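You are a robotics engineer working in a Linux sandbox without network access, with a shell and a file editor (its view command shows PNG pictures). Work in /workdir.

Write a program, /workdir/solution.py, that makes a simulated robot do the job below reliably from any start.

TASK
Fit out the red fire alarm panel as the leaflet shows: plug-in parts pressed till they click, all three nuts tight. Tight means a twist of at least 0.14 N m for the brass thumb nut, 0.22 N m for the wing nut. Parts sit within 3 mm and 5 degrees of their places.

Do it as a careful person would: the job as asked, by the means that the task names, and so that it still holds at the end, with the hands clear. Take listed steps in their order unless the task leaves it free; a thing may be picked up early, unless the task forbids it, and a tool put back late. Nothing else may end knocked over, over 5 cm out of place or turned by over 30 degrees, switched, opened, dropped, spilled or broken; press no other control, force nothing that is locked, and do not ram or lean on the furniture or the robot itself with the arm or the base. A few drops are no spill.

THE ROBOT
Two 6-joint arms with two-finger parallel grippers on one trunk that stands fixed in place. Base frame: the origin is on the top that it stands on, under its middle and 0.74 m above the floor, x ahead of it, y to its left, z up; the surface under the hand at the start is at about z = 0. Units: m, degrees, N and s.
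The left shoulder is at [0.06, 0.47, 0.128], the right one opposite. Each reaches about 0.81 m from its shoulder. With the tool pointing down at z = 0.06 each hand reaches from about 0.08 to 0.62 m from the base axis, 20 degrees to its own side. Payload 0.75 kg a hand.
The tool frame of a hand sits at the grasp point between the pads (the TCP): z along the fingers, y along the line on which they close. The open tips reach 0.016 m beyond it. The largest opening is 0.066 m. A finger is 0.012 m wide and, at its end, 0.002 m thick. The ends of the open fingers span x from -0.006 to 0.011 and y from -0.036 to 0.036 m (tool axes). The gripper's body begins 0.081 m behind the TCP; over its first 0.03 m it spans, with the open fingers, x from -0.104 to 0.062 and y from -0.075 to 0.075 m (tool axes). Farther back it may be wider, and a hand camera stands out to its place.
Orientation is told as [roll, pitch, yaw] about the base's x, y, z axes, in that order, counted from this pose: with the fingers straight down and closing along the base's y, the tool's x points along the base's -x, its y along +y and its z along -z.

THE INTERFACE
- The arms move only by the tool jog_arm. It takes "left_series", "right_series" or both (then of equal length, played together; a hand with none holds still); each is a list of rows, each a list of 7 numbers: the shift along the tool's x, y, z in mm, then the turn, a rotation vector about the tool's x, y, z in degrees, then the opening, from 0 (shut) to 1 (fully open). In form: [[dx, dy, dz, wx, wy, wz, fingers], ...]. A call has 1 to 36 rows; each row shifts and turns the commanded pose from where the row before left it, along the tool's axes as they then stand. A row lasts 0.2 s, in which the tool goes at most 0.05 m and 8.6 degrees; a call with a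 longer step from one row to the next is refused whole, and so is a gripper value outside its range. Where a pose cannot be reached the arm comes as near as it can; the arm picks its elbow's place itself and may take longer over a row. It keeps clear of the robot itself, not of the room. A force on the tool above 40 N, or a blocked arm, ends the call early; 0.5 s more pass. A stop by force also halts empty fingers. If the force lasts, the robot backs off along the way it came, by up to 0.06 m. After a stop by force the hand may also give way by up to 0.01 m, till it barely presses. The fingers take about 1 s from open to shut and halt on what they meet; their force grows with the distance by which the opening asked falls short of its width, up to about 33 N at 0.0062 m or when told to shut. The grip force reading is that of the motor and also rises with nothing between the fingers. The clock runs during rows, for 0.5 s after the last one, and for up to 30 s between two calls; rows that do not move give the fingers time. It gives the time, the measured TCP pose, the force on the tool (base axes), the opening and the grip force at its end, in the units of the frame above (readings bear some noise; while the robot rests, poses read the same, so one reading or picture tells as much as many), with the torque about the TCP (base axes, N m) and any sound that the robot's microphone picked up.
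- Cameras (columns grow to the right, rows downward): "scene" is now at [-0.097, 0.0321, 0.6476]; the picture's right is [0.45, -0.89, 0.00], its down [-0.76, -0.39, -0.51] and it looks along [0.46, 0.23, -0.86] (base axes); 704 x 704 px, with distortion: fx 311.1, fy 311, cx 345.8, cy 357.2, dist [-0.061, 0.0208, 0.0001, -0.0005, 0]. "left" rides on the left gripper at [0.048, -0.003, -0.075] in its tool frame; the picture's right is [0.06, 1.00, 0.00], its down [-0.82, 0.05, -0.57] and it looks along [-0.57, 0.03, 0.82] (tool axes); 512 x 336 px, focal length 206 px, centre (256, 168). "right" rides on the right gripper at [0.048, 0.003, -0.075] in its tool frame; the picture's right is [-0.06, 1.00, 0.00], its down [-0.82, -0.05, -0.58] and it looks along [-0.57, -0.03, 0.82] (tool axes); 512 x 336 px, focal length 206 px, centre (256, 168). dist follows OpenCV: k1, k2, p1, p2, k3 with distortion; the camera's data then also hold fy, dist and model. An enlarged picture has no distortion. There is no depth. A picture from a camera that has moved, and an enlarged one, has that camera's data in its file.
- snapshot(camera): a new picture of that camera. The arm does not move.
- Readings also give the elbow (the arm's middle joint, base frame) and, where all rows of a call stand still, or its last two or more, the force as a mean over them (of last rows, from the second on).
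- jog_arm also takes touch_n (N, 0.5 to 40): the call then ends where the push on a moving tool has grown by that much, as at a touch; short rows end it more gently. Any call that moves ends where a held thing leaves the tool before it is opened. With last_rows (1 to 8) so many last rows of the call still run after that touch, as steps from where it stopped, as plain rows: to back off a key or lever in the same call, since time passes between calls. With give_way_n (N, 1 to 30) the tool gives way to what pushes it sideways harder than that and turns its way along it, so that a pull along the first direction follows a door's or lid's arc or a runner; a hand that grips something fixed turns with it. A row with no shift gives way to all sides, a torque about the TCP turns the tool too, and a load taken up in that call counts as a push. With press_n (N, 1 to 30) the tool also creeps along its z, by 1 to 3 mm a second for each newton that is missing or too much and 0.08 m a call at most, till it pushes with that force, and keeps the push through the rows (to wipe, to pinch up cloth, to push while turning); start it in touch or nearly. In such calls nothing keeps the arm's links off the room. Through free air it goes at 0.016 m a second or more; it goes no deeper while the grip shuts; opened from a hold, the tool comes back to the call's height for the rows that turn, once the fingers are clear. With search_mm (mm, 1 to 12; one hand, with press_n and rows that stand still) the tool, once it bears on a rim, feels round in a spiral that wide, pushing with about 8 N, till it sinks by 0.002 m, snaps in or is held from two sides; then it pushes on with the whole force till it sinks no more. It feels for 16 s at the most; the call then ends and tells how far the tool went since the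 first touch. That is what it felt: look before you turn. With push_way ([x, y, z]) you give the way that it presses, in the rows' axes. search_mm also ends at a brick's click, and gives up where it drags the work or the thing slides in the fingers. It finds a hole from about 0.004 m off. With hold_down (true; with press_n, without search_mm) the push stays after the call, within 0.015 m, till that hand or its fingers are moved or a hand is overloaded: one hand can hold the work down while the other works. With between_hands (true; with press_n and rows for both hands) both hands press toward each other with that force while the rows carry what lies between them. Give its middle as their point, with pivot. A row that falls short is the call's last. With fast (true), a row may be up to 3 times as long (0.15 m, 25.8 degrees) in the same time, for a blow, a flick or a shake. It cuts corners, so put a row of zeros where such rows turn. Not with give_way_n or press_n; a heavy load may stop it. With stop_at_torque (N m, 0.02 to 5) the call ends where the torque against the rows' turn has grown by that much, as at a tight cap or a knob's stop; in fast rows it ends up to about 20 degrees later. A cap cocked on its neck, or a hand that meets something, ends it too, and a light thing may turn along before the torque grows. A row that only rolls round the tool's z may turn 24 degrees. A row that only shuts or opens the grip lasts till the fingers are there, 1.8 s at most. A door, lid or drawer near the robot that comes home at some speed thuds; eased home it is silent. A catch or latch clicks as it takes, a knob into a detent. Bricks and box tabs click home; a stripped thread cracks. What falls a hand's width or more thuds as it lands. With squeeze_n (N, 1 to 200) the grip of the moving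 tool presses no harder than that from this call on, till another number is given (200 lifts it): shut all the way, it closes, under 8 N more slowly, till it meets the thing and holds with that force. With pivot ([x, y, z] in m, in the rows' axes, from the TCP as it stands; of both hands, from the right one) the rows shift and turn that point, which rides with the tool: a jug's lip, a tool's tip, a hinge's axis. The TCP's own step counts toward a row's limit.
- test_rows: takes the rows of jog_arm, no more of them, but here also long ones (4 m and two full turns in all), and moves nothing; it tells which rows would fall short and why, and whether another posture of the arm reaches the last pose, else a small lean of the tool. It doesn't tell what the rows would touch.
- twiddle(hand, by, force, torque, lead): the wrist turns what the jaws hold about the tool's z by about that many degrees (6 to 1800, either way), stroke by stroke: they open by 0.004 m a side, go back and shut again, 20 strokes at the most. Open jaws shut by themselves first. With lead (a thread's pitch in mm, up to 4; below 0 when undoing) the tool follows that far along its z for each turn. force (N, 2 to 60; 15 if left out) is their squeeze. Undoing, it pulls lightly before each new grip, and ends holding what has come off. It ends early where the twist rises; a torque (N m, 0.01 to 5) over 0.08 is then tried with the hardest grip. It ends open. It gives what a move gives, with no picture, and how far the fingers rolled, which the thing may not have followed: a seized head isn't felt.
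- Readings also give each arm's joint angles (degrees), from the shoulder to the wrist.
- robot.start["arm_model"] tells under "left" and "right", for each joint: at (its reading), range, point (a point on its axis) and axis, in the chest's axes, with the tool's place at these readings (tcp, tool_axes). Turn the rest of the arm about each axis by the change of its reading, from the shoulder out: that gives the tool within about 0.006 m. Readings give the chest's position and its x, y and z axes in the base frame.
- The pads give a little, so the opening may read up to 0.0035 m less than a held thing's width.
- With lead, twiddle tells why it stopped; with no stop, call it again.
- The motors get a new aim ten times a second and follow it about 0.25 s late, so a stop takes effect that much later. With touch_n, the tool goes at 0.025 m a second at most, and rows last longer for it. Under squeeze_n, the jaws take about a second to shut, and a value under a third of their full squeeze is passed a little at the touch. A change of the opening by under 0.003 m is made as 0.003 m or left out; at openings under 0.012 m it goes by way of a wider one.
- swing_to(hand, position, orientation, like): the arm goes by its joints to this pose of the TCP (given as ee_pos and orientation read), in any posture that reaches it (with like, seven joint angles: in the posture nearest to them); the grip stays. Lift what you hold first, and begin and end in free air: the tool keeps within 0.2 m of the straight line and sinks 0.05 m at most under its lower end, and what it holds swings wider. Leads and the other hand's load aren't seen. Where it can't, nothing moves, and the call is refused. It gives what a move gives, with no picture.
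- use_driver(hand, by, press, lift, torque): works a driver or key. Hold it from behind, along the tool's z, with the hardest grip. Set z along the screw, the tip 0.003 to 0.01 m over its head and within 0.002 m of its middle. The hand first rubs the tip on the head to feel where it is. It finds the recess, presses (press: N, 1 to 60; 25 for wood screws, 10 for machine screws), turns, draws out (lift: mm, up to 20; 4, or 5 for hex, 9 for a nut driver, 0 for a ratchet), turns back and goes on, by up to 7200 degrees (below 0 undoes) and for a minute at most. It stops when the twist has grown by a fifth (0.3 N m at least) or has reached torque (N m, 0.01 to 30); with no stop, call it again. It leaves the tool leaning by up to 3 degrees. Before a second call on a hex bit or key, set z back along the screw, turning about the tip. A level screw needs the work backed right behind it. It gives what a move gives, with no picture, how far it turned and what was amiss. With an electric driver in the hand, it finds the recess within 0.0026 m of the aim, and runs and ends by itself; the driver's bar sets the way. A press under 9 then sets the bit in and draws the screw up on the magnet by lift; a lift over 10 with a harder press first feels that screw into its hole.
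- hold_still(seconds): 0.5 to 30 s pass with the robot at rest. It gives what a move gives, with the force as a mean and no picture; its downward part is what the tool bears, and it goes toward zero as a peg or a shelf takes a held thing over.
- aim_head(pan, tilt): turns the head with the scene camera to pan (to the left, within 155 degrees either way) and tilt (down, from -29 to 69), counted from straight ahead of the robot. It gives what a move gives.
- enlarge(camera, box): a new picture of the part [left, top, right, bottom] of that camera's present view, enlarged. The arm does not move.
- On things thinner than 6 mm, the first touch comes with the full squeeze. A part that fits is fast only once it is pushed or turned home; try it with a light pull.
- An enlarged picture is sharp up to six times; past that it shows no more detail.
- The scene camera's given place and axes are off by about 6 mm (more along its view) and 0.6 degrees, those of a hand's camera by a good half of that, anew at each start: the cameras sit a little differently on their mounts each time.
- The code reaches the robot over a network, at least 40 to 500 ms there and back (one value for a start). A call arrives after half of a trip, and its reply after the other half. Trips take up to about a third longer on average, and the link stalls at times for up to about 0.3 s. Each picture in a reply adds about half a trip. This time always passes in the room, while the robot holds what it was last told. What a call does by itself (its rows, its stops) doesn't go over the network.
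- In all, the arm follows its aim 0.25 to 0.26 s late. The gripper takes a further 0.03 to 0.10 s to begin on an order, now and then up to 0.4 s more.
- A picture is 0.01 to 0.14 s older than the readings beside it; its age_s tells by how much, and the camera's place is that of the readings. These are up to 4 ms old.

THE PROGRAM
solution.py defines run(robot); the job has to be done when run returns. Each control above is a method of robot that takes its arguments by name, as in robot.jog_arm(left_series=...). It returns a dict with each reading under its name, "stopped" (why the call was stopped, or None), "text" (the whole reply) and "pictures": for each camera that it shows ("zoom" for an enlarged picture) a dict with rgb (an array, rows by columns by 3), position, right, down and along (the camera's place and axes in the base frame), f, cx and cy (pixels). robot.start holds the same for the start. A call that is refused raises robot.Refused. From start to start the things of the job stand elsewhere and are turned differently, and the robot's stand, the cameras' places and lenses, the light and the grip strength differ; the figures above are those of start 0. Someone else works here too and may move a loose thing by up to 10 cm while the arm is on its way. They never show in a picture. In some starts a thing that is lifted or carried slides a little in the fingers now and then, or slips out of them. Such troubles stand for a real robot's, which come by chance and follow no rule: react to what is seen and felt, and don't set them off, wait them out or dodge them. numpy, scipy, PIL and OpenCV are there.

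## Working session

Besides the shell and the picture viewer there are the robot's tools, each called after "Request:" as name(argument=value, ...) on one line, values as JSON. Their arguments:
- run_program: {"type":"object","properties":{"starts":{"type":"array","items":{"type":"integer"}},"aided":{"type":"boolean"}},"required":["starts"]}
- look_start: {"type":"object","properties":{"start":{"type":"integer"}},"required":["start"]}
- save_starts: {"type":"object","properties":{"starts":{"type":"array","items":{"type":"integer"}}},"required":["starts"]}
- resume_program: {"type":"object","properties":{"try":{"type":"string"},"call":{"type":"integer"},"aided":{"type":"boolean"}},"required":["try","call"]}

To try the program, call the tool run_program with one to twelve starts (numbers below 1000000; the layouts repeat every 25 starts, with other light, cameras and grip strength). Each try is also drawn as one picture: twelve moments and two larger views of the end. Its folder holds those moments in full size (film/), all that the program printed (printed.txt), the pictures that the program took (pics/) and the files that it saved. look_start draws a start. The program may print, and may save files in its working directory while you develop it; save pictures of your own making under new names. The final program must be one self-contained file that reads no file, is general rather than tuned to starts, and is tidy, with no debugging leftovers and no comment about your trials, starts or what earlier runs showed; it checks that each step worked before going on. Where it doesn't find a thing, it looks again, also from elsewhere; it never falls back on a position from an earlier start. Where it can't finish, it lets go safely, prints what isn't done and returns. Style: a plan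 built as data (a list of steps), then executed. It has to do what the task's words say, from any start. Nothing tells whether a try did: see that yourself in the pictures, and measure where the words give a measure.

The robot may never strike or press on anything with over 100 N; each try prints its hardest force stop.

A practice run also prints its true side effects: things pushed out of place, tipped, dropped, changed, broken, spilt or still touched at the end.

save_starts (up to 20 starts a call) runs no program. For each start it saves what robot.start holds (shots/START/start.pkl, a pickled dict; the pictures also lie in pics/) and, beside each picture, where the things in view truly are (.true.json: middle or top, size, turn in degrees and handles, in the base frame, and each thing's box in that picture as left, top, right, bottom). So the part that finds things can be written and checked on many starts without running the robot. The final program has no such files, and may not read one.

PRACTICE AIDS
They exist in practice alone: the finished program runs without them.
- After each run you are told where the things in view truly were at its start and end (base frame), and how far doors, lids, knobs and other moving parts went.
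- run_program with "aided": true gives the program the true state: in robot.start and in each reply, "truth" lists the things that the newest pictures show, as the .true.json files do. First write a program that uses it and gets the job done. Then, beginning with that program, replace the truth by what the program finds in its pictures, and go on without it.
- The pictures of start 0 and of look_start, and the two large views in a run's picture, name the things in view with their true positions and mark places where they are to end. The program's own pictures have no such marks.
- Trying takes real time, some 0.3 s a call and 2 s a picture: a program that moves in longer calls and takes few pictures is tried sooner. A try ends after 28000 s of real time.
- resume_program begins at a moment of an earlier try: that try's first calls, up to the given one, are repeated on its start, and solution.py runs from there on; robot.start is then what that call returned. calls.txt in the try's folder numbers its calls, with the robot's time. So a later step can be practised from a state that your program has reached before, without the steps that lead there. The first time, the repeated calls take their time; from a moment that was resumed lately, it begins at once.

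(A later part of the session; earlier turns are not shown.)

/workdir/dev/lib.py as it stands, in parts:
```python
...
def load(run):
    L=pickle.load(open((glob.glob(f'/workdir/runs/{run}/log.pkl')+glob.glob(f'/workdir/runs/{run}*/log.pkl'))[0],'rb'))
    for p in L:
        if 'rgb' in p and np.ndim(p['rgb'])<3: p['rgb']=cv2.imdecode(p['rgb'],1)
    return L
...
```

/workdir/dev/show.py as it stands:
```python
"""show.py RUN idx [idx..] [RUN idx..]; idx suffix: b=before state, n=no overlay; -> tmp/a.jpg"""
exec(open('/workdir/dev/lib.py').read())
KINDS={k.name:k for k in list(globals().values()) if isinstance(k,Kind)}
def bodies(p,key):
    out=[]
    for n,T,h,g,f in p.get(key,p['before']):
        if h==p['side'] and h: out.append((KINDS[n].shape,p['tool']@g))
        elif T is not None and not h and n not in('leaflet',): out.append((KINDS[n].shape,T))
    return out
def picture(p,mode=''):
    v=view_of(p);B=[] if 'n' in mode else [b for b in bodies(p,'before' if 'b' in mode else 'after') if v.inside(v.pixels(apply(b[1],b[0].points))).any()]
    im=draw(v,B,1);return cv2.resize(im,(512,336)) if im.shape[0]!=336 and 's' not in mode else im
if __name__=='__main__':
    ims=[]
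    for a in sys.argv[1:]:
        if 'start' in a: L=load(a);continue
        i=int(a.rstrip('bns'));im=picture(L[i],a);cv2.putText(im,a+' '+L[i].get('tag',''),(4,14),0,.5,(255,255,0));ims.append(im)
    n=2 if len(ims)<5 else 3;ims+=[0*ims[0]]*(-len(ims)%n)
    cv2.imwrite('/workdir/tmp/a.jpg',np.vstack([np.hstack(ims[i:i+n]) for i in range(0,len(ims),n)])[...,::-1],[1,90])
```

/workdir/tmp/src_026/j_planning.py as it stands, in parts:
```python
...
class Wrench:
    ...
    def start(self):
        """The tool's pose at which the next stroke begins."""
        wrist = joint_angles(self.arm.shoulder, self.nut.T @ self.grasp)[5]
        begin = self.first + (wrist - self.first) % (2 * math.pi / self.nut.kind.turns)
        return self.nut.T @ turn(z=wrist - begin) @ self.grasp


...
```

```bash
cd /workdir; sed -n 330,700p src/k_job.py; cat src/l_plan.py
```

```text
        """Fits a part in its seat, for its height and the way it points; one that is not there at the last look counts as loose.

        A nut on its stud tells by itself how the panel has crept."""
        view = arm.look(thing.middle, norm(thing.kind.size) / 2 + 0.028)
        if step.twist and (fit := self.fit_seated(view, thing, step)).score > 0.4 and self.sits(fit.T, step):
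            self.move_panel(shift(*(fit.T - self.seat(step))[:2, 3]))
        else:
            self.sight_panel([view], step)
            fit = self.fit_seated(view, thing, step)
        if fit.score < 0.3 or not self.sits(fit.T, step):
            if last_look and not thing.wound:
                thing.T, thing.fitted, thing.examined = fit.T, False, False
            raise Trouble(f"the {thing.kind.name} is not in its seat")
        thing.T = upright(fit.T)

    # Handling ----------------------------------------------------------------

    def pick(self, thing, route):
        """Takes a thing up, unless it turns out to lie otherwise than planned."""
        arm, planned = route.arm, thing.T

        def goal(rise=0.0):
            return raised(thing.T @ inverse(route.grasp), rise)

        def has_changed():
            change = difference(thing.T @ pose(thing.kind.middle), planned @ pose(thing.kind.middle))
            turned = change[3:] * (1, 1, thing.kind.turns < 3 or lean(planned) > 0.5)
            return not thing.examined or norm(change[:3]) > 6 * MM or norm(turned) > 7 * DEG

        self.travel(arm, goal(HOVER), opening_for(route.width) * MM)
        views = [self.sight(arm, thing)]
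        thing.T = thing.T @ self.tell_way_up(thing, views[0], thing.T)
        if has_changed():
            return
        tips = apply(goal(), [(x * MM, y * arm.jaws / 2, TIP) for x in (-1, 10) for y in (-1, 1)])[:, 2].min()
        bottom, top = np.percentile(apply(thing.T, thing.kind.corners)[:, 2] - tips, (0, 100))
        above = min(top + 3 * MM, HOVER - 5 * MM)
        arm.slide(goal(above + 3 * MM))
        self.sight(arm, thing, views)
        if has_changed():
            return
        arm.shunned.append(goal())
        self.reach_round(arm, thing, route.width, goal(), above)
        if (thing.kind is CARD and bottom > -1.6 * MM) or (thing.kind is WING_NUT and lean(thing.T) > 0.5):
            arm.touch_down(2 * MM - min(bottom, 0))
            arm.relax()
        self.close_on(arm, thing, route.width, 30 if route.askew else 5)
        miss = difference(inverse(arm.tool) @ thing.T, route.grasp) * (1, route.askew, 1, 0, 1, 0)
        thing.holder, thing.gripped, thing.grasp, thing.failures = arm, route.grasp, nudged(route.grasp, miss), 0
        thing.askew, thing.width = route.askew, round(arm.opening / MM) + 2 if route.askew else route.width
        arm.slide(shift(z=HOVER) @ arm.tool, stride=0.015, learn=False)
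        self.look_at_held(arm, thing)
        arm.shunned.pop()

    def reach_round(self, arm, thing, width, goal, above):
        """Lowers the open fingers round a thing, the more carefully the less room they leave."""
        arm.clicked, spare = False, np.clip(arm.jaws / MM - width, 2.8, SPARE_OPENING) * MM
        arm.lower(goal, above, 0.16 * spare, stride=spare)
        miss = difference(goal, arm.tool)[:3]
        if miss[2] < -2.5 * MM or (np.abs(miss @ goal[:3, :3]) > np.array([4, 3.5, 5]) * MM).any():
            raise Trouble(f"the fingers did not get round the {thing.kind.name}")

    def close_on(self, arm, thing, width, leeway=5):
        jaws = arm.jaws
        arm.grip(0)
        if not arm.holds(width, leeway):
            arm.grip(jaws)
            thing.examined = False
            raise Trouble(f"the fingers missed the {thing.kind.name}")

    def let_go(self, arm, thing, T):
        arm.relax()
        arm.grip(opening_for(thing.width) * MM)
        thing.T, thing.holder = T, None
        arm.slide(raised(arm.tool, HOVER), stride=0.015, learn=False)

    def set_down(self, thing, station):
        arm = thing.holder
        self.travel(arm, shift(z=0.03) @ station @ inverse(thing.grasp))
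        self.look_at_held(arm, thing)
        goal = station @ inverse(thing.grasp)
        arm.slide(shift(z=8 * MM) @ goal)
        arm.lower(shift(z=-1.8 * MM) @ goal, 5 * MM, 2 * MM, stride=3.5 * MM)
        if thing.askew or thing.failures or thing.kind is WING_NUT or np.abs(station[2, :3]).max() < 0.999:
            thing.examined, thing.votes = False, None
        if station[2, 2] > 0.5:
            station = thing.kind.resting(levelled(station), *station[:2, 3], ground_at(self.things, station[:3, 3]))
        self.let_go(arm, thing, shift(*(arm.tool @ thing.grasp)[:2, 3] - station[:2, 3]) @ station)

    def height(self, thing, step):
        """How far the held part still is over its seat."""
        return (thing.holder.tool @ thing.grasp)[2, 3] - self.seat(step)[2, 3]

    def enter(self, thing, step, turned):
        """Guides a held part into the mouth of its seat, and lowers it till it meets something."""
        arm, mouth = thing.holder, step.depth * MM

        def goal(height):
            return shift(z=height) @ self.seat(step) @ turned @ inverse(thing.grasp)

        def bottom():
            return (arm.tool @ thing.grasp)[:3, 3]

        def look(beyond, earlier=()):
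            view = self.look_at_held(arm, thing, beyond, step.twist)
            if not earlier and (flip := self.tell_way_up(thing, view, arm.tool @ thing.grasp)) is not FLIPS[0]:
                thing.grasp, thing.gripped, thing.T = thing.grasp @ flip, thing.gripped @ flip, thing.T @ flip
                raise Trouble(f"the {thing.kind.name} is held the wrong way round")
            view.screens.append((thing.shape, arm.tool @ thing.grasp))
            if not step.on_tall_stud:
                self.sight_panel([*earlier, view], step)
            return view

        def is_in(slack=0.0):
            deep = self.height(thing, step) < max(step.entered * MM, 0.4 * mouth) + slack
            return arm.clicked or (deep and norm((bottom() - self.seat(step)[:3, 3])[:2]) < 3.5 * MM)

        if step.on_tall_stud:
            self.sight_stud(arm, thing, step, goal(mouth + 0.022))
            arm.slide(goal(mouth + 0.018))
        else:
            self.travel(arm, goal(mouth + 0.022))
        first = look(0.03)
        arm.slide(goal(mouth + 7 * MM))
        for _ in range(3):
            look(0.015, [first])
            if arm.is_at(goal(self.height(thing, step)), 1.8 * MM, bottom()):
                break
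            arm.settle(goal(mouth + 7 * MM), MM, bottom(), tries=2)
        arm.lower(goal(mouth - 2 * MM), 3.5 * MM, 0.45 * MM, bottom)
        arm.touch_down(self.height(thing, step) + 0.5 * MM)
        if not is_in():
            arm.feel_round()
            arm.touch_down(self.height(thing, step) + 0.5 * MM)
        if not arm.clicked:
            self.look_at_held(arm, thing, strict=step.twist)
        if not is_in(MM * step.clicks):
            raise Trouble(f"the {thing.kind.name} did not enter its seat")

    def snap_in(self, thing, step):
        """Presses a held part home; one that does not click is left to the fingertips only if it stands straight in its socket."""
        arm = thing.holder
        arm.press_home()
        if not arm.clicked:
            self.look_at_held(arm, thing)
            if self.height(thing, step) < -2 * MM or not self.sits(arm.tool @ thing.grasp, step):
                raise Trouble(f"the {thing.kind.name} went awry in its socket")

    def insert(self, thing, step, turned):
        arm = thing.holder
        arm.clicked, thing.failures = False, thing.failures + 1
        thing.bound_for = shift(z=step.entered / 2 * MM) @ self.seat(step) @ turned
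        try:
            self.enter(thing, step, turned)
            if step.clicks:
                self.snap_in(thing, step)
        except Trouble:
            if not (step.clicks and arm.clicked):
                raise
        height = self.height(thing, step) if step.twist else 2 * MM * (step.clicks and not arm.clicked)
        thing.fitted, thing.failures = True, 0
        self.let_go(arm, thing, shift(z=height) @ self.seat(step) @ turned)
        if not step.twist and not step.clicks:
            self.sight_seated(arm, thing, step, last_look=False)
        thing.secured = arm.clicked if step.clicks else not step.twist

    def secure(self, thing, step):
        """Tightens a nut, presses a plug-in part home, or looks whether another part sits well."""
        if step.twist:
            self.tighten(thing, step)
        elif step.clicks:
            self.push_home(thing, step)
        else:
            arm = self.use(self.nearest_arm(thing.middle))
            self.travel(arm, viewpoint(arm, thing, self.others(thing), arm.joints), FULL_OPENING)
            self.sight_seated(arm, thing, step)
        thing.secured = True

    def push_home(self, thing, step):
        """Presses with the fingertips on a part that stands in its socket; one that will not click is taken out again."""
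        thing.failures += 1
        if thing.failures > 2:
            thing.fitted, thing.examined = False, False
            raise Trouble(f"the {thing.kind.name} is stuck in its socket")
        arm, tool = fingertip_on(self.arms, self.others(thing), thing)
        self.travel(self.use(arm), shift(z=0.02) @ thing.T @ tool, 0.04)
        self.sight_seated(arm, thing, step)
        arm.grip(0)
        arm.clicked = False
        arm.slide(shift(z=8 * MM) @ thing.T @ tool)
        arm.lower(thing.T @ tool, 4 * MM, 0.7 * MM, lambda: apply(arm.tool, (PAD_MIDDLE, 0, TIP)))
        with contextlib.suppress(Trouble):
            arm.touch_down(6 * MM)
            arm.press_home()
        arm.relax()
        arm.slide(shift(z=HOVER) @ arm.tool, stride=0.015, learn=False)
        if not arm.clicked:
            raise Trouble(f"the {thing.kind.name} did not click")
        thing.T = pose(self.seat(step)[:3, 3], thing.T)

    def tighten(self, nut, step):
        """Runs a nut down its stud by rolls of the wrist, till the twist is well over what is asked."""
        wrench = Wrench(self.arms, self.others(nut), nut)
        arm, jaws, was_tight = self.use(wrench.arm), opening_for(wrench.sweep) * MM, False
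        self.travel(arm, shift(z=0.025) @ wrench.start(), jaws)
        for _ in range(MOST_STROKES):
            self.sight_seated(arm, nut, step)
            goal = wrench.start()
            arm.roll(joint_angles(arm.shoulder, goal)[5] - arm.joints[5])
            if arm.tool[2, 3] - goal[2, 3] < 0.01:
                arm.settle(goal, 0.9 * MM, tries=3)
            self.reach_round(arm, nut, wrench.width, goal, 0.012)
            self.close_on(arm, nut, wrench.width)
            first, near_seat = arm.joints[5], was_tight or nut.T[2, 3] - self.seat(step)[2, 3] < 1.8 * MM
            arm.press(8 if near_seat else 3)
            was_tight = self.wind(arm, wrench, 5 * DEG if near_seat else 15 * DEG, step.twist)
            turned = arm.joints[5] - first
            nut.T, nut.wound = nut.T @ turn(z=-turned) @ shift(z=-0.9 * MM * turned / 2 / math.pi), True
            arm.relax()
            arm.grip(jaws)
            if was_tight and near_seat:
                return arm.slide(shift(z=HOVER) @ arm.tool, stride=0.015, learn=False)
        raise Trouble(f"the {nut.kind.name} does not get tight")

    def wind(self, arm, wrench, stride, twist):
        """Rolls on to the end of a stroke; tells whether the nut got tight on the way."""
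        while wrench.last - arm.joints[5] > 4 * DEG:
            if not arm.roll(min(wrench.last - arm.joints[5], MOST_ROWS * stride), stride, stop_at_torque=0.12):
                twists = []
                while len(twists) < 6 or (len(twists) < 30 and np.mean(twists[-3:]) > 0.15 and arm.joints[5] < wrench.last + 4 * DEG):
                    if not arm.holds(wrench.width):
                        raise Trouble(f"the fingers slipped off the {wrench.nut.kind.name}")
                    arm.roll(1.5 * DEG)
                    twists.append(arm.twist)
                    if any(sum(twists[-count:]) / count > twist + margin for count, margin in TIGHT_MARGINS):
                        return True
        return False

    def recover(self):
        """Lifts the hands clear after a mishap, and takes note of what they no longer hold."""
        for arm in self.arms:
            thing = self.held_by(arm)
            with contextlib.suppress(Trouble, self.robot.Refused):
                if thing:
                    arm.grip(0)
                    if not arm.holds(thing.width):
                        self.note_fall(arm, thing)
                elif arm.jaws == 0:
                    arm.grip(min(arm.opening + SPARE_OPENING * MM, FULL_OPENING))
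                if arm.tool[2, 3] < 0.15:
                    arm.relax()
                    arm.follow(arm.line(shift(z=0.03) @ arm.tool, stride=0.01), learn=False)

    def note_fall(self, arm, thing):
        """A thing that has left the fingers counts as last seen beneath them, or as in its seat till that is looked at."""
        T = arm.tool @ thing.grasp
        middle = apply(T, thing.kind.middle)
        thing.last_seen = thing.kind.resting(levelled(T), *middle[:2], ground_at(self.others(thing), middle))
        thing.fitted = thing.bound_for is not None and norm((T - thing.bound_for)[:2, 3]) < 0.015
        thing.holder, thing.T, thing.misses = None, thing.bound_for if thing.fitted else None, []
        arm.grip(opening_for(thing.width) * MM)

    # One step of the plan ----------------------------------------------------

    def route(self, step):
        """The best route for a part that will do for a step, or else for one that is in its way."""
        def plan(thing, seat=None, things=self.things, askew=False):
            return Route(self.arms, things, thing, seat, step.tilt_cost, askew)

        seat = shift(z=4 * MM * bool(step.twist)) @ self.seat(step)
        if held := next((t for t in self.things if t.holder), None):
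            route = plan(held, seat) if held.kind is step.kind and held.failures < 3 else None
            return route if route and route.works else plan(held)
        parts = [t for t in self.of_kind(step.kind) if not t.fitted]
        for part in parts:
            if part.T is None:
                self.seek(part)
        route = min((plan(t, seat) for t in parts), key=lambda r: (r.cost - 3 * r.thing.examined, r.thing.examined))
        if route.works or not route.thing.examined:
            return route
        for thing in parts:
            if (route := plan(thing, seat, askew=True)).works:
                return route
            for other in sorted(placed(self.others(thing)), key=lambda t: norm(t.middle - thing.middle))[:5]:
                if other.kind.grips and not other.fitted and plan(thing, seat, self.others(other), True).works:
                    if (route := plan(other, askew=True)).works:
                        return route
        for thing in parts:
            thing.examined, self.stale = False, True
            thing.doubt()
        raise Trouble(f"no way to handle the {step.kind.name}")

    def advance(self, step):
        """Does the next piece of a step; tells whether the step is then done."""
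        for thing in self.of_kind(step.kind):
            if thing.fitted and not thing.secured:
                self.secure(thing, step)
                return True
        if self.stale:
            self.survey()
        route = self.route(step)
        thing = route.thing
        if not thing.examined:
            arm = route.arm if route.works else self.nearest_arm(thing.middle)
            self.examine(self.use(arm), thing, joint_angles(arm.shoulder, thing.T @ inverse(route.grasp)) if route.works else arm.joints)
            thing.fitted = thing.kind is step.kind and thing.failures < 3 and self.sits(thing.T, step)
        elif not thing.holder:
            self.use(route.arm)
            self.pick(thing, route)
        elif route.station is not None:
            self.set_down(thing, route.next_pose())
        else:
            self.insert(thing, step, pose(axes=inverse(self.seat(step)) @ route.next_pose()))
        return thing.secured

    def persist(self, work):
        """Calls on a piece of work till it tells that it is done, recovering from what goes wrong; tells whether it got done."""
        mishaps = 0
        for _ in range(MOST_MOVES):
            try:
                if work():
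                    return True
            except Exception as trouble:
                print(f"Mishap: {trouble}.")
                self.recover()
                if (mishaps := mishaps + 1) == MOST_MISHAPS:
                    break
        return False

    def withdraw(self):
        """Sets down what the hands still hold, and takes them clear of the work."""
        for thing in self.things:
            if thing.holder:
                self.set_down(thing, Route(self.arms, self.things, thing).next_pose())
        for arm in self.arms:
            self.park(arm)
        return True


# ---------------------------------------------------------------------------
# The plan, as the leaflet shows it. Places are millimetres in the frame of the case or the board.
# ---------------------------------------------------------------------------

class Step(collections.namedtuple("Step", "kind base place depth clicks twist tilt_cost", defaults=(False, 0, 5))):
    """depth: how far the part sinks into its seat. twist: what makes a nut tight. tilt_cost: how much a slanted grasp harms."""

    @property
    def entered(self):
        """The greatest height over its seat at which a part is surely in."""
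        return self.depth - 1.4 if self.clicks or self.twist else 2.6

    @property
    def on_tall_stud(self):
        return self.base is CASE and self.place[:2] == TALL_STUD


PLAN = [
    Step(BOARD, CASE, (-20, 43, 16), 11, tilt_cost=2),
    *(Step(THUMB_NUT, BOARD, (x + 20, y - 43, 2), 9, twist=0.14, tilt_cost=1) for x, y in STUDS),
    *(Step(plug, BOARD, (x, 36, 2), 8, clicks=True)
      for plug, x in ((ORANGE_PLUG, -57), (BLUE_PLUG, -19), (YELLOW_PLUG, 19), (WHITE_PLUG, 57))),
    *(Step(CARD, BOARD, (x, -8, 2), 10, clicks=True) for x in (-76, -42)),
    *(Step(RELAY, BOARD, (x, 2, 2), 6, clicks=True) for x in (42, 74)),
    Step(BUZZER, BOARD, (60, -32, 2), 5.2, clicks=True),
    *(Step(FUSE, BOARD, (x, -36, 2), 7, clicks=True) for x in (-12, 24)),
    Step(DISPLAY, CASE, (113, -60, 36), 6, clicks=True),
    Step(SUPPLY, CASE, (118, 52, 6), 10),
    *(Step(BATTERY, CASE, (x, -62, 6), 10, tilt_cost=1) for x in (-87, 23)),
    Step(STRAP, CASE, (*TALL_STUD, 59), 16, tilt_cost=1),
    Step(WING_NUT, CASE, (*TALL_STUD, 71), 13, twist=0.22, tilt_cost=0),
]


def run(robot):
    job, left = Job(robot), list(PLAN)
    if job.persist(job.prepare):
        while left and job.persist(functools.partial(job.advance, left[0])):
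            left.pop(0)
    job.persist(job.withdraw)
    print("Not done: " + ", ".join(step.kind.name for step in left) + "." if left else "The panel is fitted out.")
```

```bash
cd /workdir; cat dev/replay.py; cat tmp/t64.py; cat tmp/t63.py; cat dev/trace.py
```

```text
exec(open('/workdir/dev/show.py').read().split("if __name__")[0])
FITS=[];_refine=refine
def refine(*a,**k): FITS.append(_refine(*a,**k));return FITS[-1]
U=np.r_[[1000]*3,[1/DEG]*3]
class FakeArm:
    def __init__(s,p): s.p=p;s.side=p['side'];s.tool=p['tool'];s.opening=p['opening']
    def look(s,*a,**k): return view_of(s.p)
    def holds(s,*a): return True
def job_at(p,key='before'):
    J=Job.__new__(Job);J.things=[];A=FakeArm(p)
    for n,T,h,g,f in p[key]:
        t=Thing(KINDS[n]);t.T,t.holder,t.grasp,t.fitted=T,(A if h else None),g,f;t.width=(p['opening'] or 0)/MM+1;t.gripped=g;t.votes=np.zeros(4) if h or f else None;J.things.append(t)
    J.case,J.board=J.of_kind(CASE)[0],J.of_kind(BOARD)[0];FITS.clear();J.stale=False
    return J,A
def central(J,p):
    v=view_of(p);return min([t for t in placed(J.things) if not t.fitted and t.kind not in(MAT,REST)],key=lambda t:norm(v.pixels(t.middle)-v.centre))
def out(ims,n=2):
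    ims=ims+[0*ims[0]]*(-len(ims)%n);cv2.imwrite('/workdir/tmp/a.jpg',np.vstack([np.hstack(ims[i:i+n]) for i in range(0,len(ims),n)])[...,::-1],[1,90])
class PlanArm:
    def __init__(s,side,y): s.side=side;s.shunned=[];s.shoulder=shift(.06,y,.128);s.joints=joint_angles(s.shoulder,pose((.24,y*1.06,.3),TOOL_DOWN))
def plan_job(run,i):
    p=load(run)[i];J,_=job_at(p,'after' if 'after' in p else 'before');J.arms=[PlanArm('left',.47),PlanArm('right',-.47)];J.shunned=[]
    for t in J.things:
        t.examined=True
        if t.holder: t.holder=J.arms[t.holder.side=='right']
    return J
def desc(r): return f"{r.thing.kind.name} {r.arm.side[0]} {'askew ' if r.askew else ''}w={r.width} tilt={tilts(r.thing.T@inverse(r.grasp))/DEG:.0f} c={r.cost:.1f} "+('seat' if r.station is None else f'station zz={r.station[2,2]:.1f}')
"""rerun first full survey offline; usage: t64.py [-v kind] runs..."""
exec(open('/workdir/dev/replay.py').read())
R=pickle.load(open('/workdir/tmp/truth.pkl','rb'))
args=sys.argv[1:];verbose=None
if args and args[0]=='-v': verbose=args[1];args=args[2:]
runs=[r for r in R if any(a in r for a in args)] if args else list(R)
class H:
    def __init__(s,pics): s.pics=pics
    def survey(s): return [view_of({**p,'rgb':cv2.imdecode(p['rgb'],1)}) for p in s.pics]
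_loc=Survey.locate;SC={}
def loc(s,kind,spot,view,yaw,anyhow):
    f=_loc(s,kind,spot,view,yaw,anyhow)
    if f.T is not None: SC[f.T.tobytes()]=f.score
    if kind.name==verbose: print('   ',(spot[:2]*1000).round(),anyhow,round(f.score,2),None if f.T is None else ((apply(f.T,kind.middle)*1000).round(),f.T[2,:3].round(1),f.count))
    return f
Survey.locate=loc
for run in runs:
    r=R[run];J=Job.__new__(Job);J.things=[Thing(k) for k in SEARCH_ORDER];J.case=J.things[0];J.case.fitted=J.case.examined=True;J.case.T=r['case'];J.arms=[];J.head=H(r['pics'])
    t0=time.process_time();J.survey();o=[];low=[]
    for t in J.things:
        if not t.kind.grips: continue
        if t.T is None: o.append(t.kind.name+' None');continue
        ds=[norm((apply(T,t.kind.middle)-t.middle)[:2]) for n,T in r['true'] if n==t.kind.name];sc=SC.get(t.T.tobytes(),-1)
        if ds and min(ds)>.02: o.append(f"{t.kind.name} {sc:.2f} off {min(ds)*1000:.0f} at {(t.middle[:2]*1000).round().astype(int).tolist()}")
        elif sc<.52: low.append(f'{t.kind.name} {sc:.2f}')
    print(run,f'{time.process_time()-t0:.0f}s',o,'weak',low,flush=True)
"""truth for surveys: where each part was when first gripped successfully -> tmp/truth.pkl"""
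exec(open('/workdir/dev/replay.py').read())
res={}
for d in sorted(glob.glob('runs/02[1356]_start*')):
    run=d[5:]
    try: L=pickle.load(open(d+'/log.pkl','rb'))
    except Exception: continue
    idx=[i for i,p in enumerate(L) if p.get('tag')=='survey']
    if len(idx)<2: continue
    j=idx[1];names=[s[0] for s in L[j]['after']];true={}
    for p in L[j:]:
        for k,(n,T,h,g,f) in enumerate(p['before']):
            if h and k not in true: true[k]=T
    found=[(n,T) for n,T,*_ in L[j]['after']]
    bad=[]
    for k,T in true.items():
        m=apply(T,KINDS[names[k]].middle)
        ds=[norm((apply(F,KINDS[n].middle)-m)[:2]) for n,F in found if n==names[k] and F is not None]
        if not ds or min(ds)>.02: bad.append(f"{names[k]}@{(m[:2]*1000).round().astype(int).tolist()}"+(' None' if found[k][1] is None else f" {min(ds)*1000:.0f}"))
    res[run]=dict(j=j,true=[(names[k],T) for k,T in true.items()],pics=[p for p in L[j-9:j+1] if p['side']=='scene'],case=L[j]['after'][0][1])
    print(run,len(true),bad)
pickle.dump(res,open('tmp/truth.pkl','wb'))

import pickle,time,traceback,resource
np.set_printoptions(precision=1,suppress=True,linewidth=220)
U=np.r_[[1000]*3,[1/DEG]*3];LOG=[];TR=open('trace.txt','w');CALLS=[0];JOB=[None]
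def tr(*a): print(*a,file=TR,flush=True)
def save(): pickle.dump(LOG,open('log.pkl','wb'));pickle.dump(JL,open('joints.pkl','wb'))
def state(): return [(t.kind.name,t.T,t.holder.side if t.holder else None,t.grasp,t.fitted) for t in JOB[0].things] if JOB[0] else []
def wrap(owner,name,after=None,before=None):
    f=getattr(owner,name)
    def g(*a,**k):
        b=before(*a,**k) if before else None
        r=f(*a,**k)
        if after: after(r,b,*a,**k)
        return r
    setattr(owner,name,g)
def keep(view,b,arm,*a,**k):
    side=getattr(arm,'side','scene');view.no=len(LOG)
    LOG.append(dict(rgb=cv2.imencode('.jpg',view.rgb,[1,95])[1],f=view.f,cx=view.centre[0]+.5,cy=view.centre[1]+.5,T=view.T,reading=view.reading,side=side,
        tool=arm.tool if side!='scene' else None,opening=getattr(arm,'opening',None),before=state()))
wrap(Arm,'look',keep);wrap(Head,'look',keep)
def note(tag):
    LOG[-1]['tag']=tag;LOG[-1]['after']=state();return f'#{len(LOG)-1}'
def t_follow(r,b,A,path,push=None,**k):
    e=difference(A.tool,tool_pose(A.shoulder,path[-1]))*U
    tr(f"   {A.reply['clock']:.0f}s {A.side[0]} n={len(path)} d={difference(A.tool,b)[:3]*1000} err={e} F={A.force}",f'push={-push[-1][2]:.0f}' if push is not None else '',A.reply['stopped'] or '',[v for k,v in A.reply.items() if 'sound' in k or 'hear' in k] or '') if not k.get('quiet') and not (push is not None and len(path)==2 and abs(path[1][5]-path[0][5])>DEG) else 0
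wrap(Arm,'follow',t_follow,lambda A,*a,**k:A.tool)
wrap(Arm,'grip',lambda r,b,A,j,**k:tr(f'   grip {j*1000:.0f} -> {A.opening*1000:.1f} {A.reply[A.side+"_gripper_force"]} moved {difference(A.tool,b)*U}',A.reply['stopped'] or ''),lambda A,*a,**k:A.tool)
FITS=[];_refine=refine
def refine(*a,**k): FITS.append(_refine(*a,**k));return FITS[-1]
def mid(t,T): return T@pose(t.kind.middle)
wrap(Job,'sight',lambda r,b,J,A,t,*a,**k:tr('  sight',note('sight '+t.kind.name),[round(f.score,2) for f in FITS],difference(mid(t,t.T),mid(t,b))*U,'at',t.middle*1000,'low',round(apply(t.T,t.kind.corners)[:,2].min()*1000,1)),lambda J,A,t,*a,**k:(FITS.clear(),t.T)[1])
wrap(Job,'sight_held',lambda r,b,J,A,t,v:tr('  held',note('held '+t.kind.name),[round(f.score,2) for f in FITS],difference(t.grasp,b)*U,f'o={A.opening*1000:.1f}'),lambda J,A,t,v:(FITS.clear(),t.grasp)[1])
wrap(Job,'sight_panel',lambda r,b,J,v,s:(tr('  panel',note('panel'),[(round(f.score,2),f.count) for f in FITS],difference(J.seat(s),b)*U),FITS.clear()),lambda J,v,s:(FITS.clear(),J.seat(s))[1])
wrap(Job,'examine',lambda r,b,J,A,t,n:note('examined'))
wrap(Job,'sight_stud',lambda r,b,J,A,t,s,a:tr('  stud',note('stud'),[(round(f.score,2),f.count) for f in FITS],difference(J.seat(s),b)*U,'off',(A.tool-a)[:3,3]@A.tool[:3,:3]*1000),lambda J,A,t,s,a:(FITS.clear(),J.seat(s))[1])
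wrap(Job,'tell_way_up',lambda r,b,J,t,*a:t.votes is not None and tr('   marks',None if b is None else (b*100).round(),(t.votes*100).round(),'' if r is FLIPS[0] else 'FLIP'),lambda J,t,*a:t.votes)
def t_route(r,b,J,step): tr(f' route {r.thing.kind.name} {r.arm.side[0]} {"station" if r.station is not None else "seat"} {"askew"*int(r.askew)} cost {r.cost:.1f} w={r.width} cpu {time.process_time():.0f}')
wrap(Job,'route',t_route)
for n in('pick','set_down','insert','examine','park','survey','tighten','recover','push_home','seek','note_fall','find_panel'):
    if hasattr(Job,n): wrap(Job,n,None,lambda J,*a,n=n,**k:tr(' *',n) if n!='park' else None)
wrap(Job,'survey',lambda r,b,J,*a,**k:tr(' survey',note('survey'),'missing',[t.kind.name for t in J.things if t.T is None][:6]))
wrap(Job,'__init__',lambda r,b,J,robot:JOB.__setitem__(0,J))
wrap(Calibration,'sight_case',lambda r,b,C,e,*a:tr('  cal',getattr(e,'side','head'),round(r.score,2),r.count))
wrap(Calibration,'sight_fingers',lambda r,b,C,A,*a:tr('  fingers',round(r.score,2),A.errors/np.r_[[MM]*3,[DEG]*8,[MM]*3,[DEG]*3]))
JL=[]
def t_send(r,b,A,rows,**k):
    if not r: tr('   !!',A.reply['stopped'],[(x,v) for x,v in A.reply.items() if 'reach' in x],A.tool[:3,3]*1000,A.joints/DEG)
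wrap(Arm,'send',t_send)
wrap(Arm,'follow',lambda r,b,A,path,push=None,**k:JL.append((A.side,A.reply['clock'],b[0],b[1],A.reading,joint_angles(A.given_shoulder,A.aim),path[-1]-A.zeros,A.bias.copy(),A.aim_known and r,push is not None,k,A.reply[A.side+'_joint angles'],getattr(JOB[0].held_by(A),'kind',CASE).name,A.force)),lambda A,*a,**k:(A.reading,joint_angles(A.given_shoulder,A.aim)))
wrap(Arm,'roll',lambda r,b,A,a,*x,**k:tr(f'   roll {a/DEG:.1f} q6={A.joints[5]/DEG:.1f} tw={A.twist:.2f} lag={(joint_angles(A.given_shoulder,A.aim)[5]-A.reading[5])/DEG:.1f} o={A.opening*1000:.1f} d={difference(A.tool,b)[:3]*1000}',[(k,v) for k,v in A.reply.items() if 'hear' in k] or ''),lambda A,*a,**k:A.tool)
wrap(Job,'sight_seated',lambda r,b,J,A,t,s,**k:tr('  seated',note('seated'),[round(f.score,2) for f in FITS],(t.T-J.seat(s))[:3,3]*1000,round(difference(t.T,b)[5]/DEG,1),'lean',[round(lean(f.T)/DEG,1) for f in FITS]),lambda J,A,t,s,**k:(FITS.clear(),t.T)[1])
wrap(Arm,'feel_round',lambda r,b,A:tr('   felt',difference(A.tool,b)*U,FELT[0],A.clicked),lambda A:A.tool)
FELT=[0];HEARD=set()
def t_listen(r,b,A,reply):
    h=[(k,v) for k,v in reply.items() if 'hear' in k]
    if h: tr('   HEARD',h,reply.get('clock'))
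wrap(Arm,'listen',t_listen)
wrap(Arm,'send',lambda r,b,A,rows,**k:'search_mm' in k and FELT.__setitem__(0,(A.reply['stopped'],A.force,[(x,v) for x,v in A.reply.items() if not x.startswith(('left','right','chest','head','text','pict','stopped'))])))
wrap(Arm,'swing',lambda r,b,A,q:tr(f"   {A.reply['clock']:.0f}s swing moved {difference(A.tool,b[0])[:3]*1000} bias was {b[1]/DEG}",'' if A.aim_known else 'AIM UNKNOWN'),lambda A,q:(A.tool,A.bias))
def t_trouble(self,*a): Exception.__init__(self,*a);tr('TROUBLE',*a,f'#{len(LOG)-1}',[round(f.score,2) for f in FITS[-4:]])
Trouble.__init__=t_trouble
wrap(Job,'enter',lambda r,b,J,t,s,u:tr('  entered h',round(J.height(t,s)*1000,1),'tilt',round(float(tilts(t.holder.tool))/DEG)))
wrap(Job,'let_go',None,lambda J,A,t,T:tr('  let go',difference(A.tool@t.grasp,T)*U))
def finish(): save();print(f'cpu {time.process_time():.0f} s, {resource.getrusage(0).ru_maxrss//1024} MB')
import sys
wrap(Job,'recover',None,lambda J:None if isinstance(sys.exc_info()[1],Trouble) else tr('TROUBLE unexpected',traceback.format_exc()))
```

```bash
cd /workdir; cat src/f_arm.py; ls shots | tr '\n' ' '
```

```text
# ---------------------------------------------------------------------------
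# The arms: soft joints with friction, whose readings are corrected by a calibration.
# ---------------------------------------------------------------------------

FULL_OPENING = 0.066
FRICTION = np.array([0.13, 0.49, 0.36, 0.14, 0.2, 0.15]) * DEG    # a moving joint trails its aim by this,
FRICTION_BY_SAG = np.array([0, 0.455, 0, 0, 0, 0])                # by this share of its sag
GIVE = np.array([0.4, 0.42, 0.27, 0.7, 0.8, 3.5]) * DEG           # and by this for each N m of load
LEAST_TURN = np.array([0.02, 0.04, 0.03, 0.05, 0.05, 0.12]) * DEG
COST_OF_TURNING_BACK = np.array([0.3, 8, 1.5, 0.5, 0.5, 0.1])
ROW_LIMITS = np.array([0.0495, 8.5 * DEG])
MOST_ROWS = 36
HARDEST_PUSH = 37.0


class Trouble(Exception):
    """A step that did not work out."""


def zoom_box(pixel, half_height, width, height):
    """The part of a picture round a pixel, of the picture's own shape."""
    half = np.array([width / height, 1]) * np.clip(half_height, height / 12, height / 2)
    middle = np.clip(pixel, half, np.array([width, height]) - half)
    return [float(v) for v in (*(middle - half), *(middle + half))]


class Arm:
    ERRORS = np.r_[[5 * MM] * 3, [0.4 * DEG] * 2, [1 * DEG] * 3, [3 * DEG] * 3, [3.5 * MM] * 3, [0.35 * DEG] * 3]

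    def __init__(self, robot, side):
        start = robot.start
        self.robot, self.side = robot, side
        self.given_shoulder = pose(np.add(start["chest position"], start["arm_model"][side]["point"][1]))
        self.lens = start["pictures"][side]
        self.bias, self.strain, self.pressure, self.clicked, self.shunned = np.zeros(6), 0.0, 0.0, False, []
        self.take(start)
        self.given_mount = inverse(self.read) @ camera_pose(self.lens)
        self.set_errors(np.zeros(len(self.ERRORS)))
        self.aim, self.aim_known, self.jaws = self.read, False, self.opening

    def set_errors(self, errors):
        """Shift and lean of the shoulder, zeros of the joints, shift and turn of the camera's mount."""
        self.errors = errors
        self.shoulder = nudged(self.given_shoulder, np.r_[errors[:5], 0])
        self.zeros = errors[5:11]
        self.mount = nudged(self.given_mount, errors[11:])

    def camera(self, reading):
        return tool_pose(self.shoulder, reading + self.zeros) @ self.mount

    def error_rates(self, reading, point):
        """The step that each error gives to a thing at this point which is fixed to the camera."""
        q = reading + self.zeros
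        tool = tool_pose(self.shoulder, q)
        joints = joint_rates(self.shoulder, q)
        joints[:3] += np.cross(joints[3:].T, point - tool[:3, 3]).T
        mount = lever(point - (tool @ self.mount)[:3, 3]) @ np.kron(np.eye(2), tool[:3, :3])
        return np.c_[lever(point - self.shoulder[:3, 3])[:, :5], joints, mount]

    @property
    def joints(self):
        return self.reading + self.zeros

    @property
    def twist(self):
        """The torque with which the wrist turns the tool about its own z."""
        return -float(self.torque @ self.read[:3, 2])

    @property
    def tool(self):
        return tool_pose(self.shoulder, self.joints)

    def take(self, reply):
        axes = Rotation.from_euler("xyz", reply[self.side + "_orientation"], degrees=True).as_matrix() @ TOOL_DOWN
        self.set_read(pose(reply[self.side + "_ee_pos"], axes))
        self.opening = reply[self.side + "_opening"]
        self.force = np.array(reply.get(self.side + "_mean force", reply[self.side + "_force"]))
        self.torque = np.array(reply[self.side + "_ft_torque"])
        self.reply, self.lens_to_read = self.listen(reply), None

    def listen(self, reply):
        """Notes a part's snapping home, and its popping out again."""
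        for sound in re.findall("snap|click|pop", " ".join(str(value) for key, value in reply.items() if "hear" in key)):
            self.clicked = sound != "pop"
        return reply

    def set_read(self, T):
        self.read, self.reading = T, joint_angles(self.given_shoulder, T)

    @staticmethod
    def sag(q):
        """How far above a joint its aim lies when friction plays no part."""
        upper_arm, forearm, hand = np.sin([q[1] + 0.2, q[1] + q[2], q[1] + q[2] + q[4]])
        return np.array([0, -0.51 - 1.08 * upper_arm - 0.19 * forearm - 0.14 * hand, -0.41 * forearm, 0, 0, 0]) * DEG

    def friction(self, q):
        return FRICTION + FRICTION_BY_SAG * np.abs(self.sag(q))

    def slack(self):
        return joint_angles(self.given_shoulder, self.aim) - self.reading - self.sag(self.reading) - self.bias - self.strain

    def lose_aim(self):
        """After a call that has moved the commanded pose by itself."""
        self.aim, self.aim_known, self.strain, self.pressure = self.read, False, 0.0, 0.0

    def swing(self, q):
        """Goes to joints that are near by, after which the commanded pose is known exactly."""
        aim = tool_pose(self.given_shoulder, q - self.zeros + self.sag(q))
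        angles = Rotation.from_matrix(aim[:3, :3] @ TOOL_DOWN).as_euler("xyz", degrees=True)
        like = np.insert(q * ((-1, 1, 1, -1, 1, -1) if self.side == "left" else 1) / DEG, 2, 0)
        try:
            self.take(self.robot.swing_to(hand=self.side, position=aim[:3, 3].tolist(), orientation=angles.tolist(),
                                          like=like.tolist()))
        except self.robot.Refused:
            return
        self.aim, self.aim_known, self.bias, self.strain, self.pressure = aim, True, np.zeros(6), 0.0, 0.0
        if self.reply["stopped"]:
            self.lose_aim()

    def send(self, rows, **options):
        self.take(self.robot.jog_arm(**{self.side + "_series": rows}, **options))
        if self.reply["stopped"] or any("out of reach" in key for key in self.reply):
            self.lose_aim()
            return False
        return True

    def row(self, step=(0,) * 6):
        return [*map(float, step), float(np.clip(self.jaws / FULL_OPENING, 0, 1))]

    def holds(self, width, leeway=5):
        return max(width - leeway, 1.5) < self.opening / MM < width + 3

    def grip(self, jaws, **options):
        self.jaws = jaws
        self.send([self.row()] * 2, **options)

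    def follow(self, path, push=None, learn=True, rest=1, loose=False, **options):
        """Takes the joints through a list of angles, one to a row, making up for friction and sag.

        push lists a force for each row which the tool is to exert there; loose leaves no pull on the joints.
        Tells whether all rows ran."""
        if not self.aim_known:
            self.swing(self.joints)
        start, slack = self.reading, self.slack()
        here, aim, rows, travel = start, self.aim, [], np.zeros(6)
        for i, q in enumerate(path):
            step = q - self.zeros - here
            step = step * (np.abs(step) > LEAST_TURN)
            here, travel = here + step, np.where(step * travel < 0, 0, travel) + step
            slack = np.where(step != 0, np.sign(step) * self.friction(here), slack) * (not loose)
            strain = 0 if push is None else GIVE * (joint_rates(self.shoulder, q)[:3].T @ push[i])
            change = difference(tool_pose(self.given_shoulder, here + self.sag(here) + self.bias + slack + strain), aim)
            count = max(1, math.ceil(max(np.linalg.norm(change.reshape(2, 3), axis=1) / ROW_LIMITS)))
            for _ in range(count):
                local = (change.reshape(2, 3) @ aim[:3, :3]) / count
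                rows.append(self.row([*local[0] / MM, *local[1] / DEG]))
                aim = aim @ pose(local[0], rotation(local[1]))
        rows += [self.row()] * rest
        if not all(self.send(rows[i:i + MOST_ROWS], **options) for i in range(0, len(rows), MOST_ROWS)):
            return False
        self.aim, self.strain, self.pressure = aim, strain, 0.0 if push is None else -push[-1][2]
        if learn and push is None:
            slid = (np.abs(travel) > 0.7 * DEG) | ((self.reading - start) * np.sign(travel) > 0.1 * DEG)
            found, friction = self.slack(), self.friction(here)
            excess = np.where(slid, found - slack, found - np.clip(found, -friction, friction))
            self.bias = np.clip(self.bias + (0.6 if norm(change[:3]) < 6 * MM else 0.3) * excess, -DEG, DEG)
        return True

    def relax(self):
        """Takes the strain off the joints, so that the tool stays where it is when it lets go."""
        self.follow([self.joints], learn=False, loose=True)

    def roll(self, angle, stride=23 * DEG, **options):
        """Turns the last joint alone; tells whether it went all the way."""
        count = min(math.ceil(abs(angle) / stride), MOST_ROWS)
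        done = self.send([self.row((0, 0, 0, 0, 0, angle / count / DEG))] * count, **options)
        self.aim = self.aim @ turn(z=angle * done)
        return done

    def steer(self, goal, point=None):
        """The joints for a small move; those with much friction turn back only where the others can't do it."""
        tool, slack = self.tool, self.slack()
        frame = lever(np.zeros(3) if point is None else point - tool[:3, 3])
        frame = frame / np.array([0.2 * MM, 0.2 * MM, 0.7 * MM, 0.35 * DEG, 0.35 * DEG, 0.25 * DEG])[:, None]
        rates, miss = frame @ joint_rates(self.shoulder, self.joints), frame @ difference(goal, tool)
        choices = []
        for free in itertools.product((1,), (0, 1), (0, 1), (0, 1), (0, 1), (1,)):
            step = np.linalg.lstsq(rates * free, miss, rcond=1e-6)[0] * free
            choices.append((norm(rates @ step - miss) ** 2 + COST_OF_TURNING_BACK @ (step * slack < 0), step))
        return self.joints + min(choices, key=lambda c: c[0])[1]

    def is_at(self, goal, within, point=None):
        """Whether the tool, or a point that rides with it, is so near sideways; in height and turn it may be farther."""
        miss = lever(np.zeros(3) if point is None else point - self.tool[:3, 3]) @ difference(goal, self.tool)
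        return norm(miss[:2]) < within and abs(miss[2]) < 2 * within and norm(miss[3:]) < within * 1.6 * DEG / MM

    def go(self, path, **options):
        if not self.follow(path, **options):
            raise Trouble(f"the {self.side} arm was stopped: {self.reply['stopped']}")

    def settle(self, goal, within, point=None, tries=5, learn=True):
        for _ in range(tries):
            if self.is_at(goal, within, point):
                return True
            self.go([self.steer(goal, point)], rest=0, learn=learn)
        return self.is_at(goal, within, point)

    def lower(self, goal, hold, within, point=lambda: None, stride=2.5 * MM):
        """Sinks to a pose by steps that correct the miss sideways; waits at the height hold till that is small."""
        waits = stalls = 0
        while (left := self.tool[2, 3] - goal[2, 3]) > 0.7 * MM and stalls < 3:
            lined_up = waits > 5 or left < hold - 1.5 * MM or self.is_at(raised(goal, left), within, point())
            height = max(left - stride, 0 if lined_up else min(hold, left))
            self.go([self.steer(raised(goal, height), point())], rest=0, learn=height > hold - 0.5 * MM)
            waits += height > left - 0.7 * MM
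            stalls += height <= left - 0.7 * MM < self.tool[2, 3] - goal[2, 3] - 0.4 * MM

    def line(self, goal, start=None, stride=0.025):
        """The joints along a straight move of the tool that slows at its end."""
        start = self.tool if start is None else start
        step = difference(goal, start)
        length, left = max(norm(step[:3]), norm(step[3:]) * 0.2, 1e-6), [0.0]
        while left[-1] + min(stride, 2.5 * MM + 1.5 * left[-1]) < length:
            left.append(left[-1] + min(stride, 2.5 * MM + 1.5 * left[-1]))
        path = joint_angles(self.shoulder, np.array([nudged(start, step * (1 - d / length)) for d in left[::-1]]))
        if np.isnan(path).any():
            raise Trouble(f"out of the {self.side} arm's reach")
        return list(path)

    def slide(self, goal, stride=0.025, learn=True):
        self.go(self.line(goal, stride=stride), learn=learn)

    def press(self, force, depth=0.0):
        """Bears down with a force, and with that of an aim so much lower; gives how far the tool sank."""
        start = self.tool
        forces = np.linspace(self.pressure, force, 2 + int(abs(force - self.pressure) / 6))[1:]
        self.go([joint_angles(self.shoulder, shift(z=-depth) @ start)] * len(forces), push=-np.outer(forces, UP), rest=2)
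        return start[2, 3] - self.tool[2, 3]

    def touch_down(self, most):
        """Sinks till the tool meets something, by so much at the most."""
        while most > 0 and not self.clicked:
            sunk = self.press(2, 2.5 * MM)
            most = most - sunk if sunk > 0.6 * MM else 0

    def press_home(self):
        """Bears down ever harder till there is a click, the arm is near its limit or the tool slips on."""
        floor = self.tool[2, 3] - 5 * MM
        while not self.clicked and max(norm(self.force) + 1, self.pressure) < HARDEST_PUSH and self.tool[2, 3] > floor:
            self.press(self.pressure + np.clip(0.7 * (HARDEST_PUSH - norm(self.force)), 1, 5), MM)

    def feel_round(self):
        """Feels in a spiral for the hole that the held thing has missed."""
        self.send([self.row()] * 2, press_n=8, search_mm=3, push_way=(-self.read[2, :3]).tolist())
        self.swing(self.joints)

    def sweep(self, goal, start=None):
        """The joints along a move in which they all turn evenly."""
        start = self.joints if start is None else start
        probes = [tool_pose(self.shoulder, start + t * (goal - start)) for t in np.linspace(0, 1, 7)]
        steps = np.array([difference(a, b) for a, b in zip(probes[1:], probes)]).reshape(-1, 2, 3)
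        count = max(1, math.ceil(6 * (np.linalg.norm(steps, axis=2) / ROW_LIMITS).max() / 0.93))
        return [start + (goal - start) * (i + 1) / count for i in range(count)]

    def look(self, point=None, radius=None, screens=()):
        """A picture from the hand's camera: the whole view, or so far round a point."""
        if point is None:
            picture = self.listen(self.robot.snapshot(camera=self.side))["pictures"][self.side]
        else:
            wide = View(self.lens, self.camera(self.reading))
            box = zoom_box(wide.pixels(point), wide.f * radius / wide.depth(point), wide.width, wide.height)
            picture = self.listen(self.robot.enlarge(camera=self.side, box=box))["pictures"]["zoom"]
        lens = camera_pose(picture)
        if self.lens_to_read is None:
            self.lens_to_read = inverse(lens) @ self.read
        self.set_read(lens @ self.lens_to_read)
        fingers = finger_screen(round(self.opening / MM))
        view = View(picture, self.camera(self.reading), [(fingers, self.tool), *screens])
        view.reading = self.reading
        return view


0 1 10 11 2 3 4 5 6 7 8 87 9 
```

```bash
cd /workdir; python3 - <<'E'
import pickle,glob
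for f in sorted(glob.glob('shots/*/start.pkl'),key=lambda s:int(s.split('/')[1])):
    s=pickle.load(open(f,'rb'))
    print(f.split('/')[1],s['left_joint angles'],s['left_ee_pos'],'|',s['right_joint angles'],s['right_ee_pos'])
E
cat dev/lib.py | head -40
```

```text
0 [35.4, -15.1, 0.0, 80.9, 0.0, 114.7, 35.3] [0.2647, 0.3245, 0.3564] | [0.0, -3.9, 0.0, 99.1, 0.0, 85.4, 0.1] [0.3958, -0.4695, 0.2047]
1 [52.9, 22.7, 0.0, 57.5, 0.1, 100.6, 52.8] [0.3394, 0.1, 0.2334] | [49.2, 2.2, 0.0, 72.9, 0.1, 105.4, 49.1] [0.2942, -0.1976, 0.3028]
2 [51.8, 17.3, 0.0, 65.7, 0.0, 97.8, 51.7] [0.3326, 0.1228, 0.2336] | [51.4, 14.3, 0.0, 70.1, 0.0, 96.3, 51.3] [0.3273, -0.1361, 0.2338]
3 [50.7, 11.0, 0.0, 70.8, 0.0, 99.0, 50.6] [0.32, 0.1527, 0.2545] | [50.4, 9.6, 0.0, 68.8, 0.0, 102.4, 50.3] [0.3152, -0.1617, 0.2742]
4 [-0.1, -3.0, 0.0, 82.7, 0.1, 100.9, -0.2] [0.3968, 0.4702, 0.2845] | [24.8, -2.3, 0.0, 81.0, 0.0, 101.7, 24.7] [0.3691, -0.3273, 0.289]
5 [62.5, 31.9, 0.0, 42.3, 0.0, 106.6, 62.4] [0.2884, 0.031, 0.2328] | [38.5, -0.9, 0.0, 84.3, -0.1, 97.2, 38.5] [0.3349, -0.2516, 0.2635]
6 [62.8, 34.0, 0.0, 38.8, 0.0, 108.1, 62.7] [0.2891, 0.0249, 0.2326] | [49.0, -3.7, 0.0, 79.2, 0.0, 105.0, 48.8] [0.2762, -0.2219, 0.3063]
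7 [-3.3, -15.2, 0.0, 94.9, 0.0, 100.9, -3.3] [0.3315, 0.4857, 0.2874] | [0.0, -3.9, 0.0, 99.0, -0.1, 85.5, -0.2] [0.396, -0.4704, 0.2049]
8 [51.0, 13.4, 0.0, 66.2, 0.0, 101.1, 50.9] [0.3239, 0.1436, 0.2605] | [50.4, 8.3, 0.0, 78.2, -0.1, 94.3, 50.3] [0.3149, -0.1628, 0.2353]
9 [36.0, -12.2, 0.0, 83.4, 0.0, 109.3, 35.9] [0.2842, 0.3076, 0.3309] | [0.1, -3.9, 0.0, 99.1, -0.1, 85.5, 0.1] [0.3955, -0.4699, 0.2045]
10 [62.8, 34.5, 0.0, 37.8, 0.0, 108.6, 62.7] [0.2893, 0.0238, 0.233] | [48.8, -3.5, 0.0, 73.0, 0.0, 111.1, 48.8] [0.2706, -0.2292, 0.3366]
11 [0.1, -3.8, 0.0, 88.3, -0.1, 96.0, 0.1] [0.3965, 0.4694, 0.26] | [6.7, -16.3, 0.0, 100.4, -0.1, 96.4, 6.5] [0.3282, -0.439, 0.264]
87 [34.1, -2.4, 0.0, 91.5, 0.0, 91.4, 34.0] [0.3455, 0.2763, 0.2346] | [62.6, 42.4, 0.0, 15.3, 0.0, 123.2, 62.4] [0.2887, -0.0293, 0.2705]
import sys,glob,pickle,time,os
os.environ.setdefault('OMP_NUM_THREADS','1')
for _f in sorted(glob.glob(os.environ.get('SRC','/workdir/src')+'/*.py')): exec(compile(open(_f).read(),_f,'exec'))
sys.path.insert(0,'/workdir/dev')
from mont import mont
np.set_printoptions(precision=3,suppress=True,linewidth=200)
def load(run):
    L=pickle.load(open((glob.glob(f'/workdir/runs/{run}/log.pkl')+glob.glob(f'/workdir/runs/{run}*/log.pkl'))[0],'rb'))
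    for p in L:
        if 'rgb' in p and np.ndim(p['rgb'])<3: p['rgb']=cv2.imdecode(p['rgb'],1)
    return L
def draw(view,bodies,s=1,g=.7,crop=None):
    im=(255*(view.rgb/255.)**g).astype('u1');im=cv2.resize(im,None,fx=s,fy=s,interpolation=cv2.INTER_CUBIC);allp=[]
    for i,(shape,T) in enumerate(bodies):
        o=Outline(view,shape,T,[b for j,b in enumerate(bodies) if j!=i],most=3000)
        if not len(o.points): continue
        o.measure(3);a=o.agreement(np.zeros(len(o.points)));allp.append(o.pixels)
        for p,k in zip((o.pixels+.5)*s-.5,a): cv2.circle(im,(int(round(p[0]*16)),int(round(p[1]*16))),12,(0,255,0) if k>.35 else (255,0,255),-1,cv2.LINE_AA,4)
    if crop and allp:
        c=(allp[0].min(0)+allp[0].max(0))/2*s;im=cv2.getRectSubPix(im,(crop,crop) if np.isscalar(crop) else crop,(float(round(c[0]))+.5,float(round(c[1]))+.5))
    return im
def bundle(build,params,groups,free=None,spreads=(3,2,1.5,1,1,.8),spacing=2.,hold=2.,stiff=None):
    """groups: list of [views,T]; refines params (mm) and each T."""
    free=list(free or params);p0=dict(params)
    for spread in spreads:
        cache={}
        def get(key):
            if key not in cache:
                bd=(lambda p:build(p,key)) if key is not None else build
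                shape=Shape(bd(params),spacing);D=[]
                for k in free:
                    for e in (1e-4,-1e-4):
                        s2=Shape(bd({**params,k:params[k]+e}),spacing)
                        if len(s2.points)==len(shape.points): D.append((s2.points-shape.points)/e);break
                    else: D.append(0*shape.points)
                cache[key]=shape,np.stack(D,-1)
            return cache[key]
        data=[]
        for g in groups:
            d=[]
```

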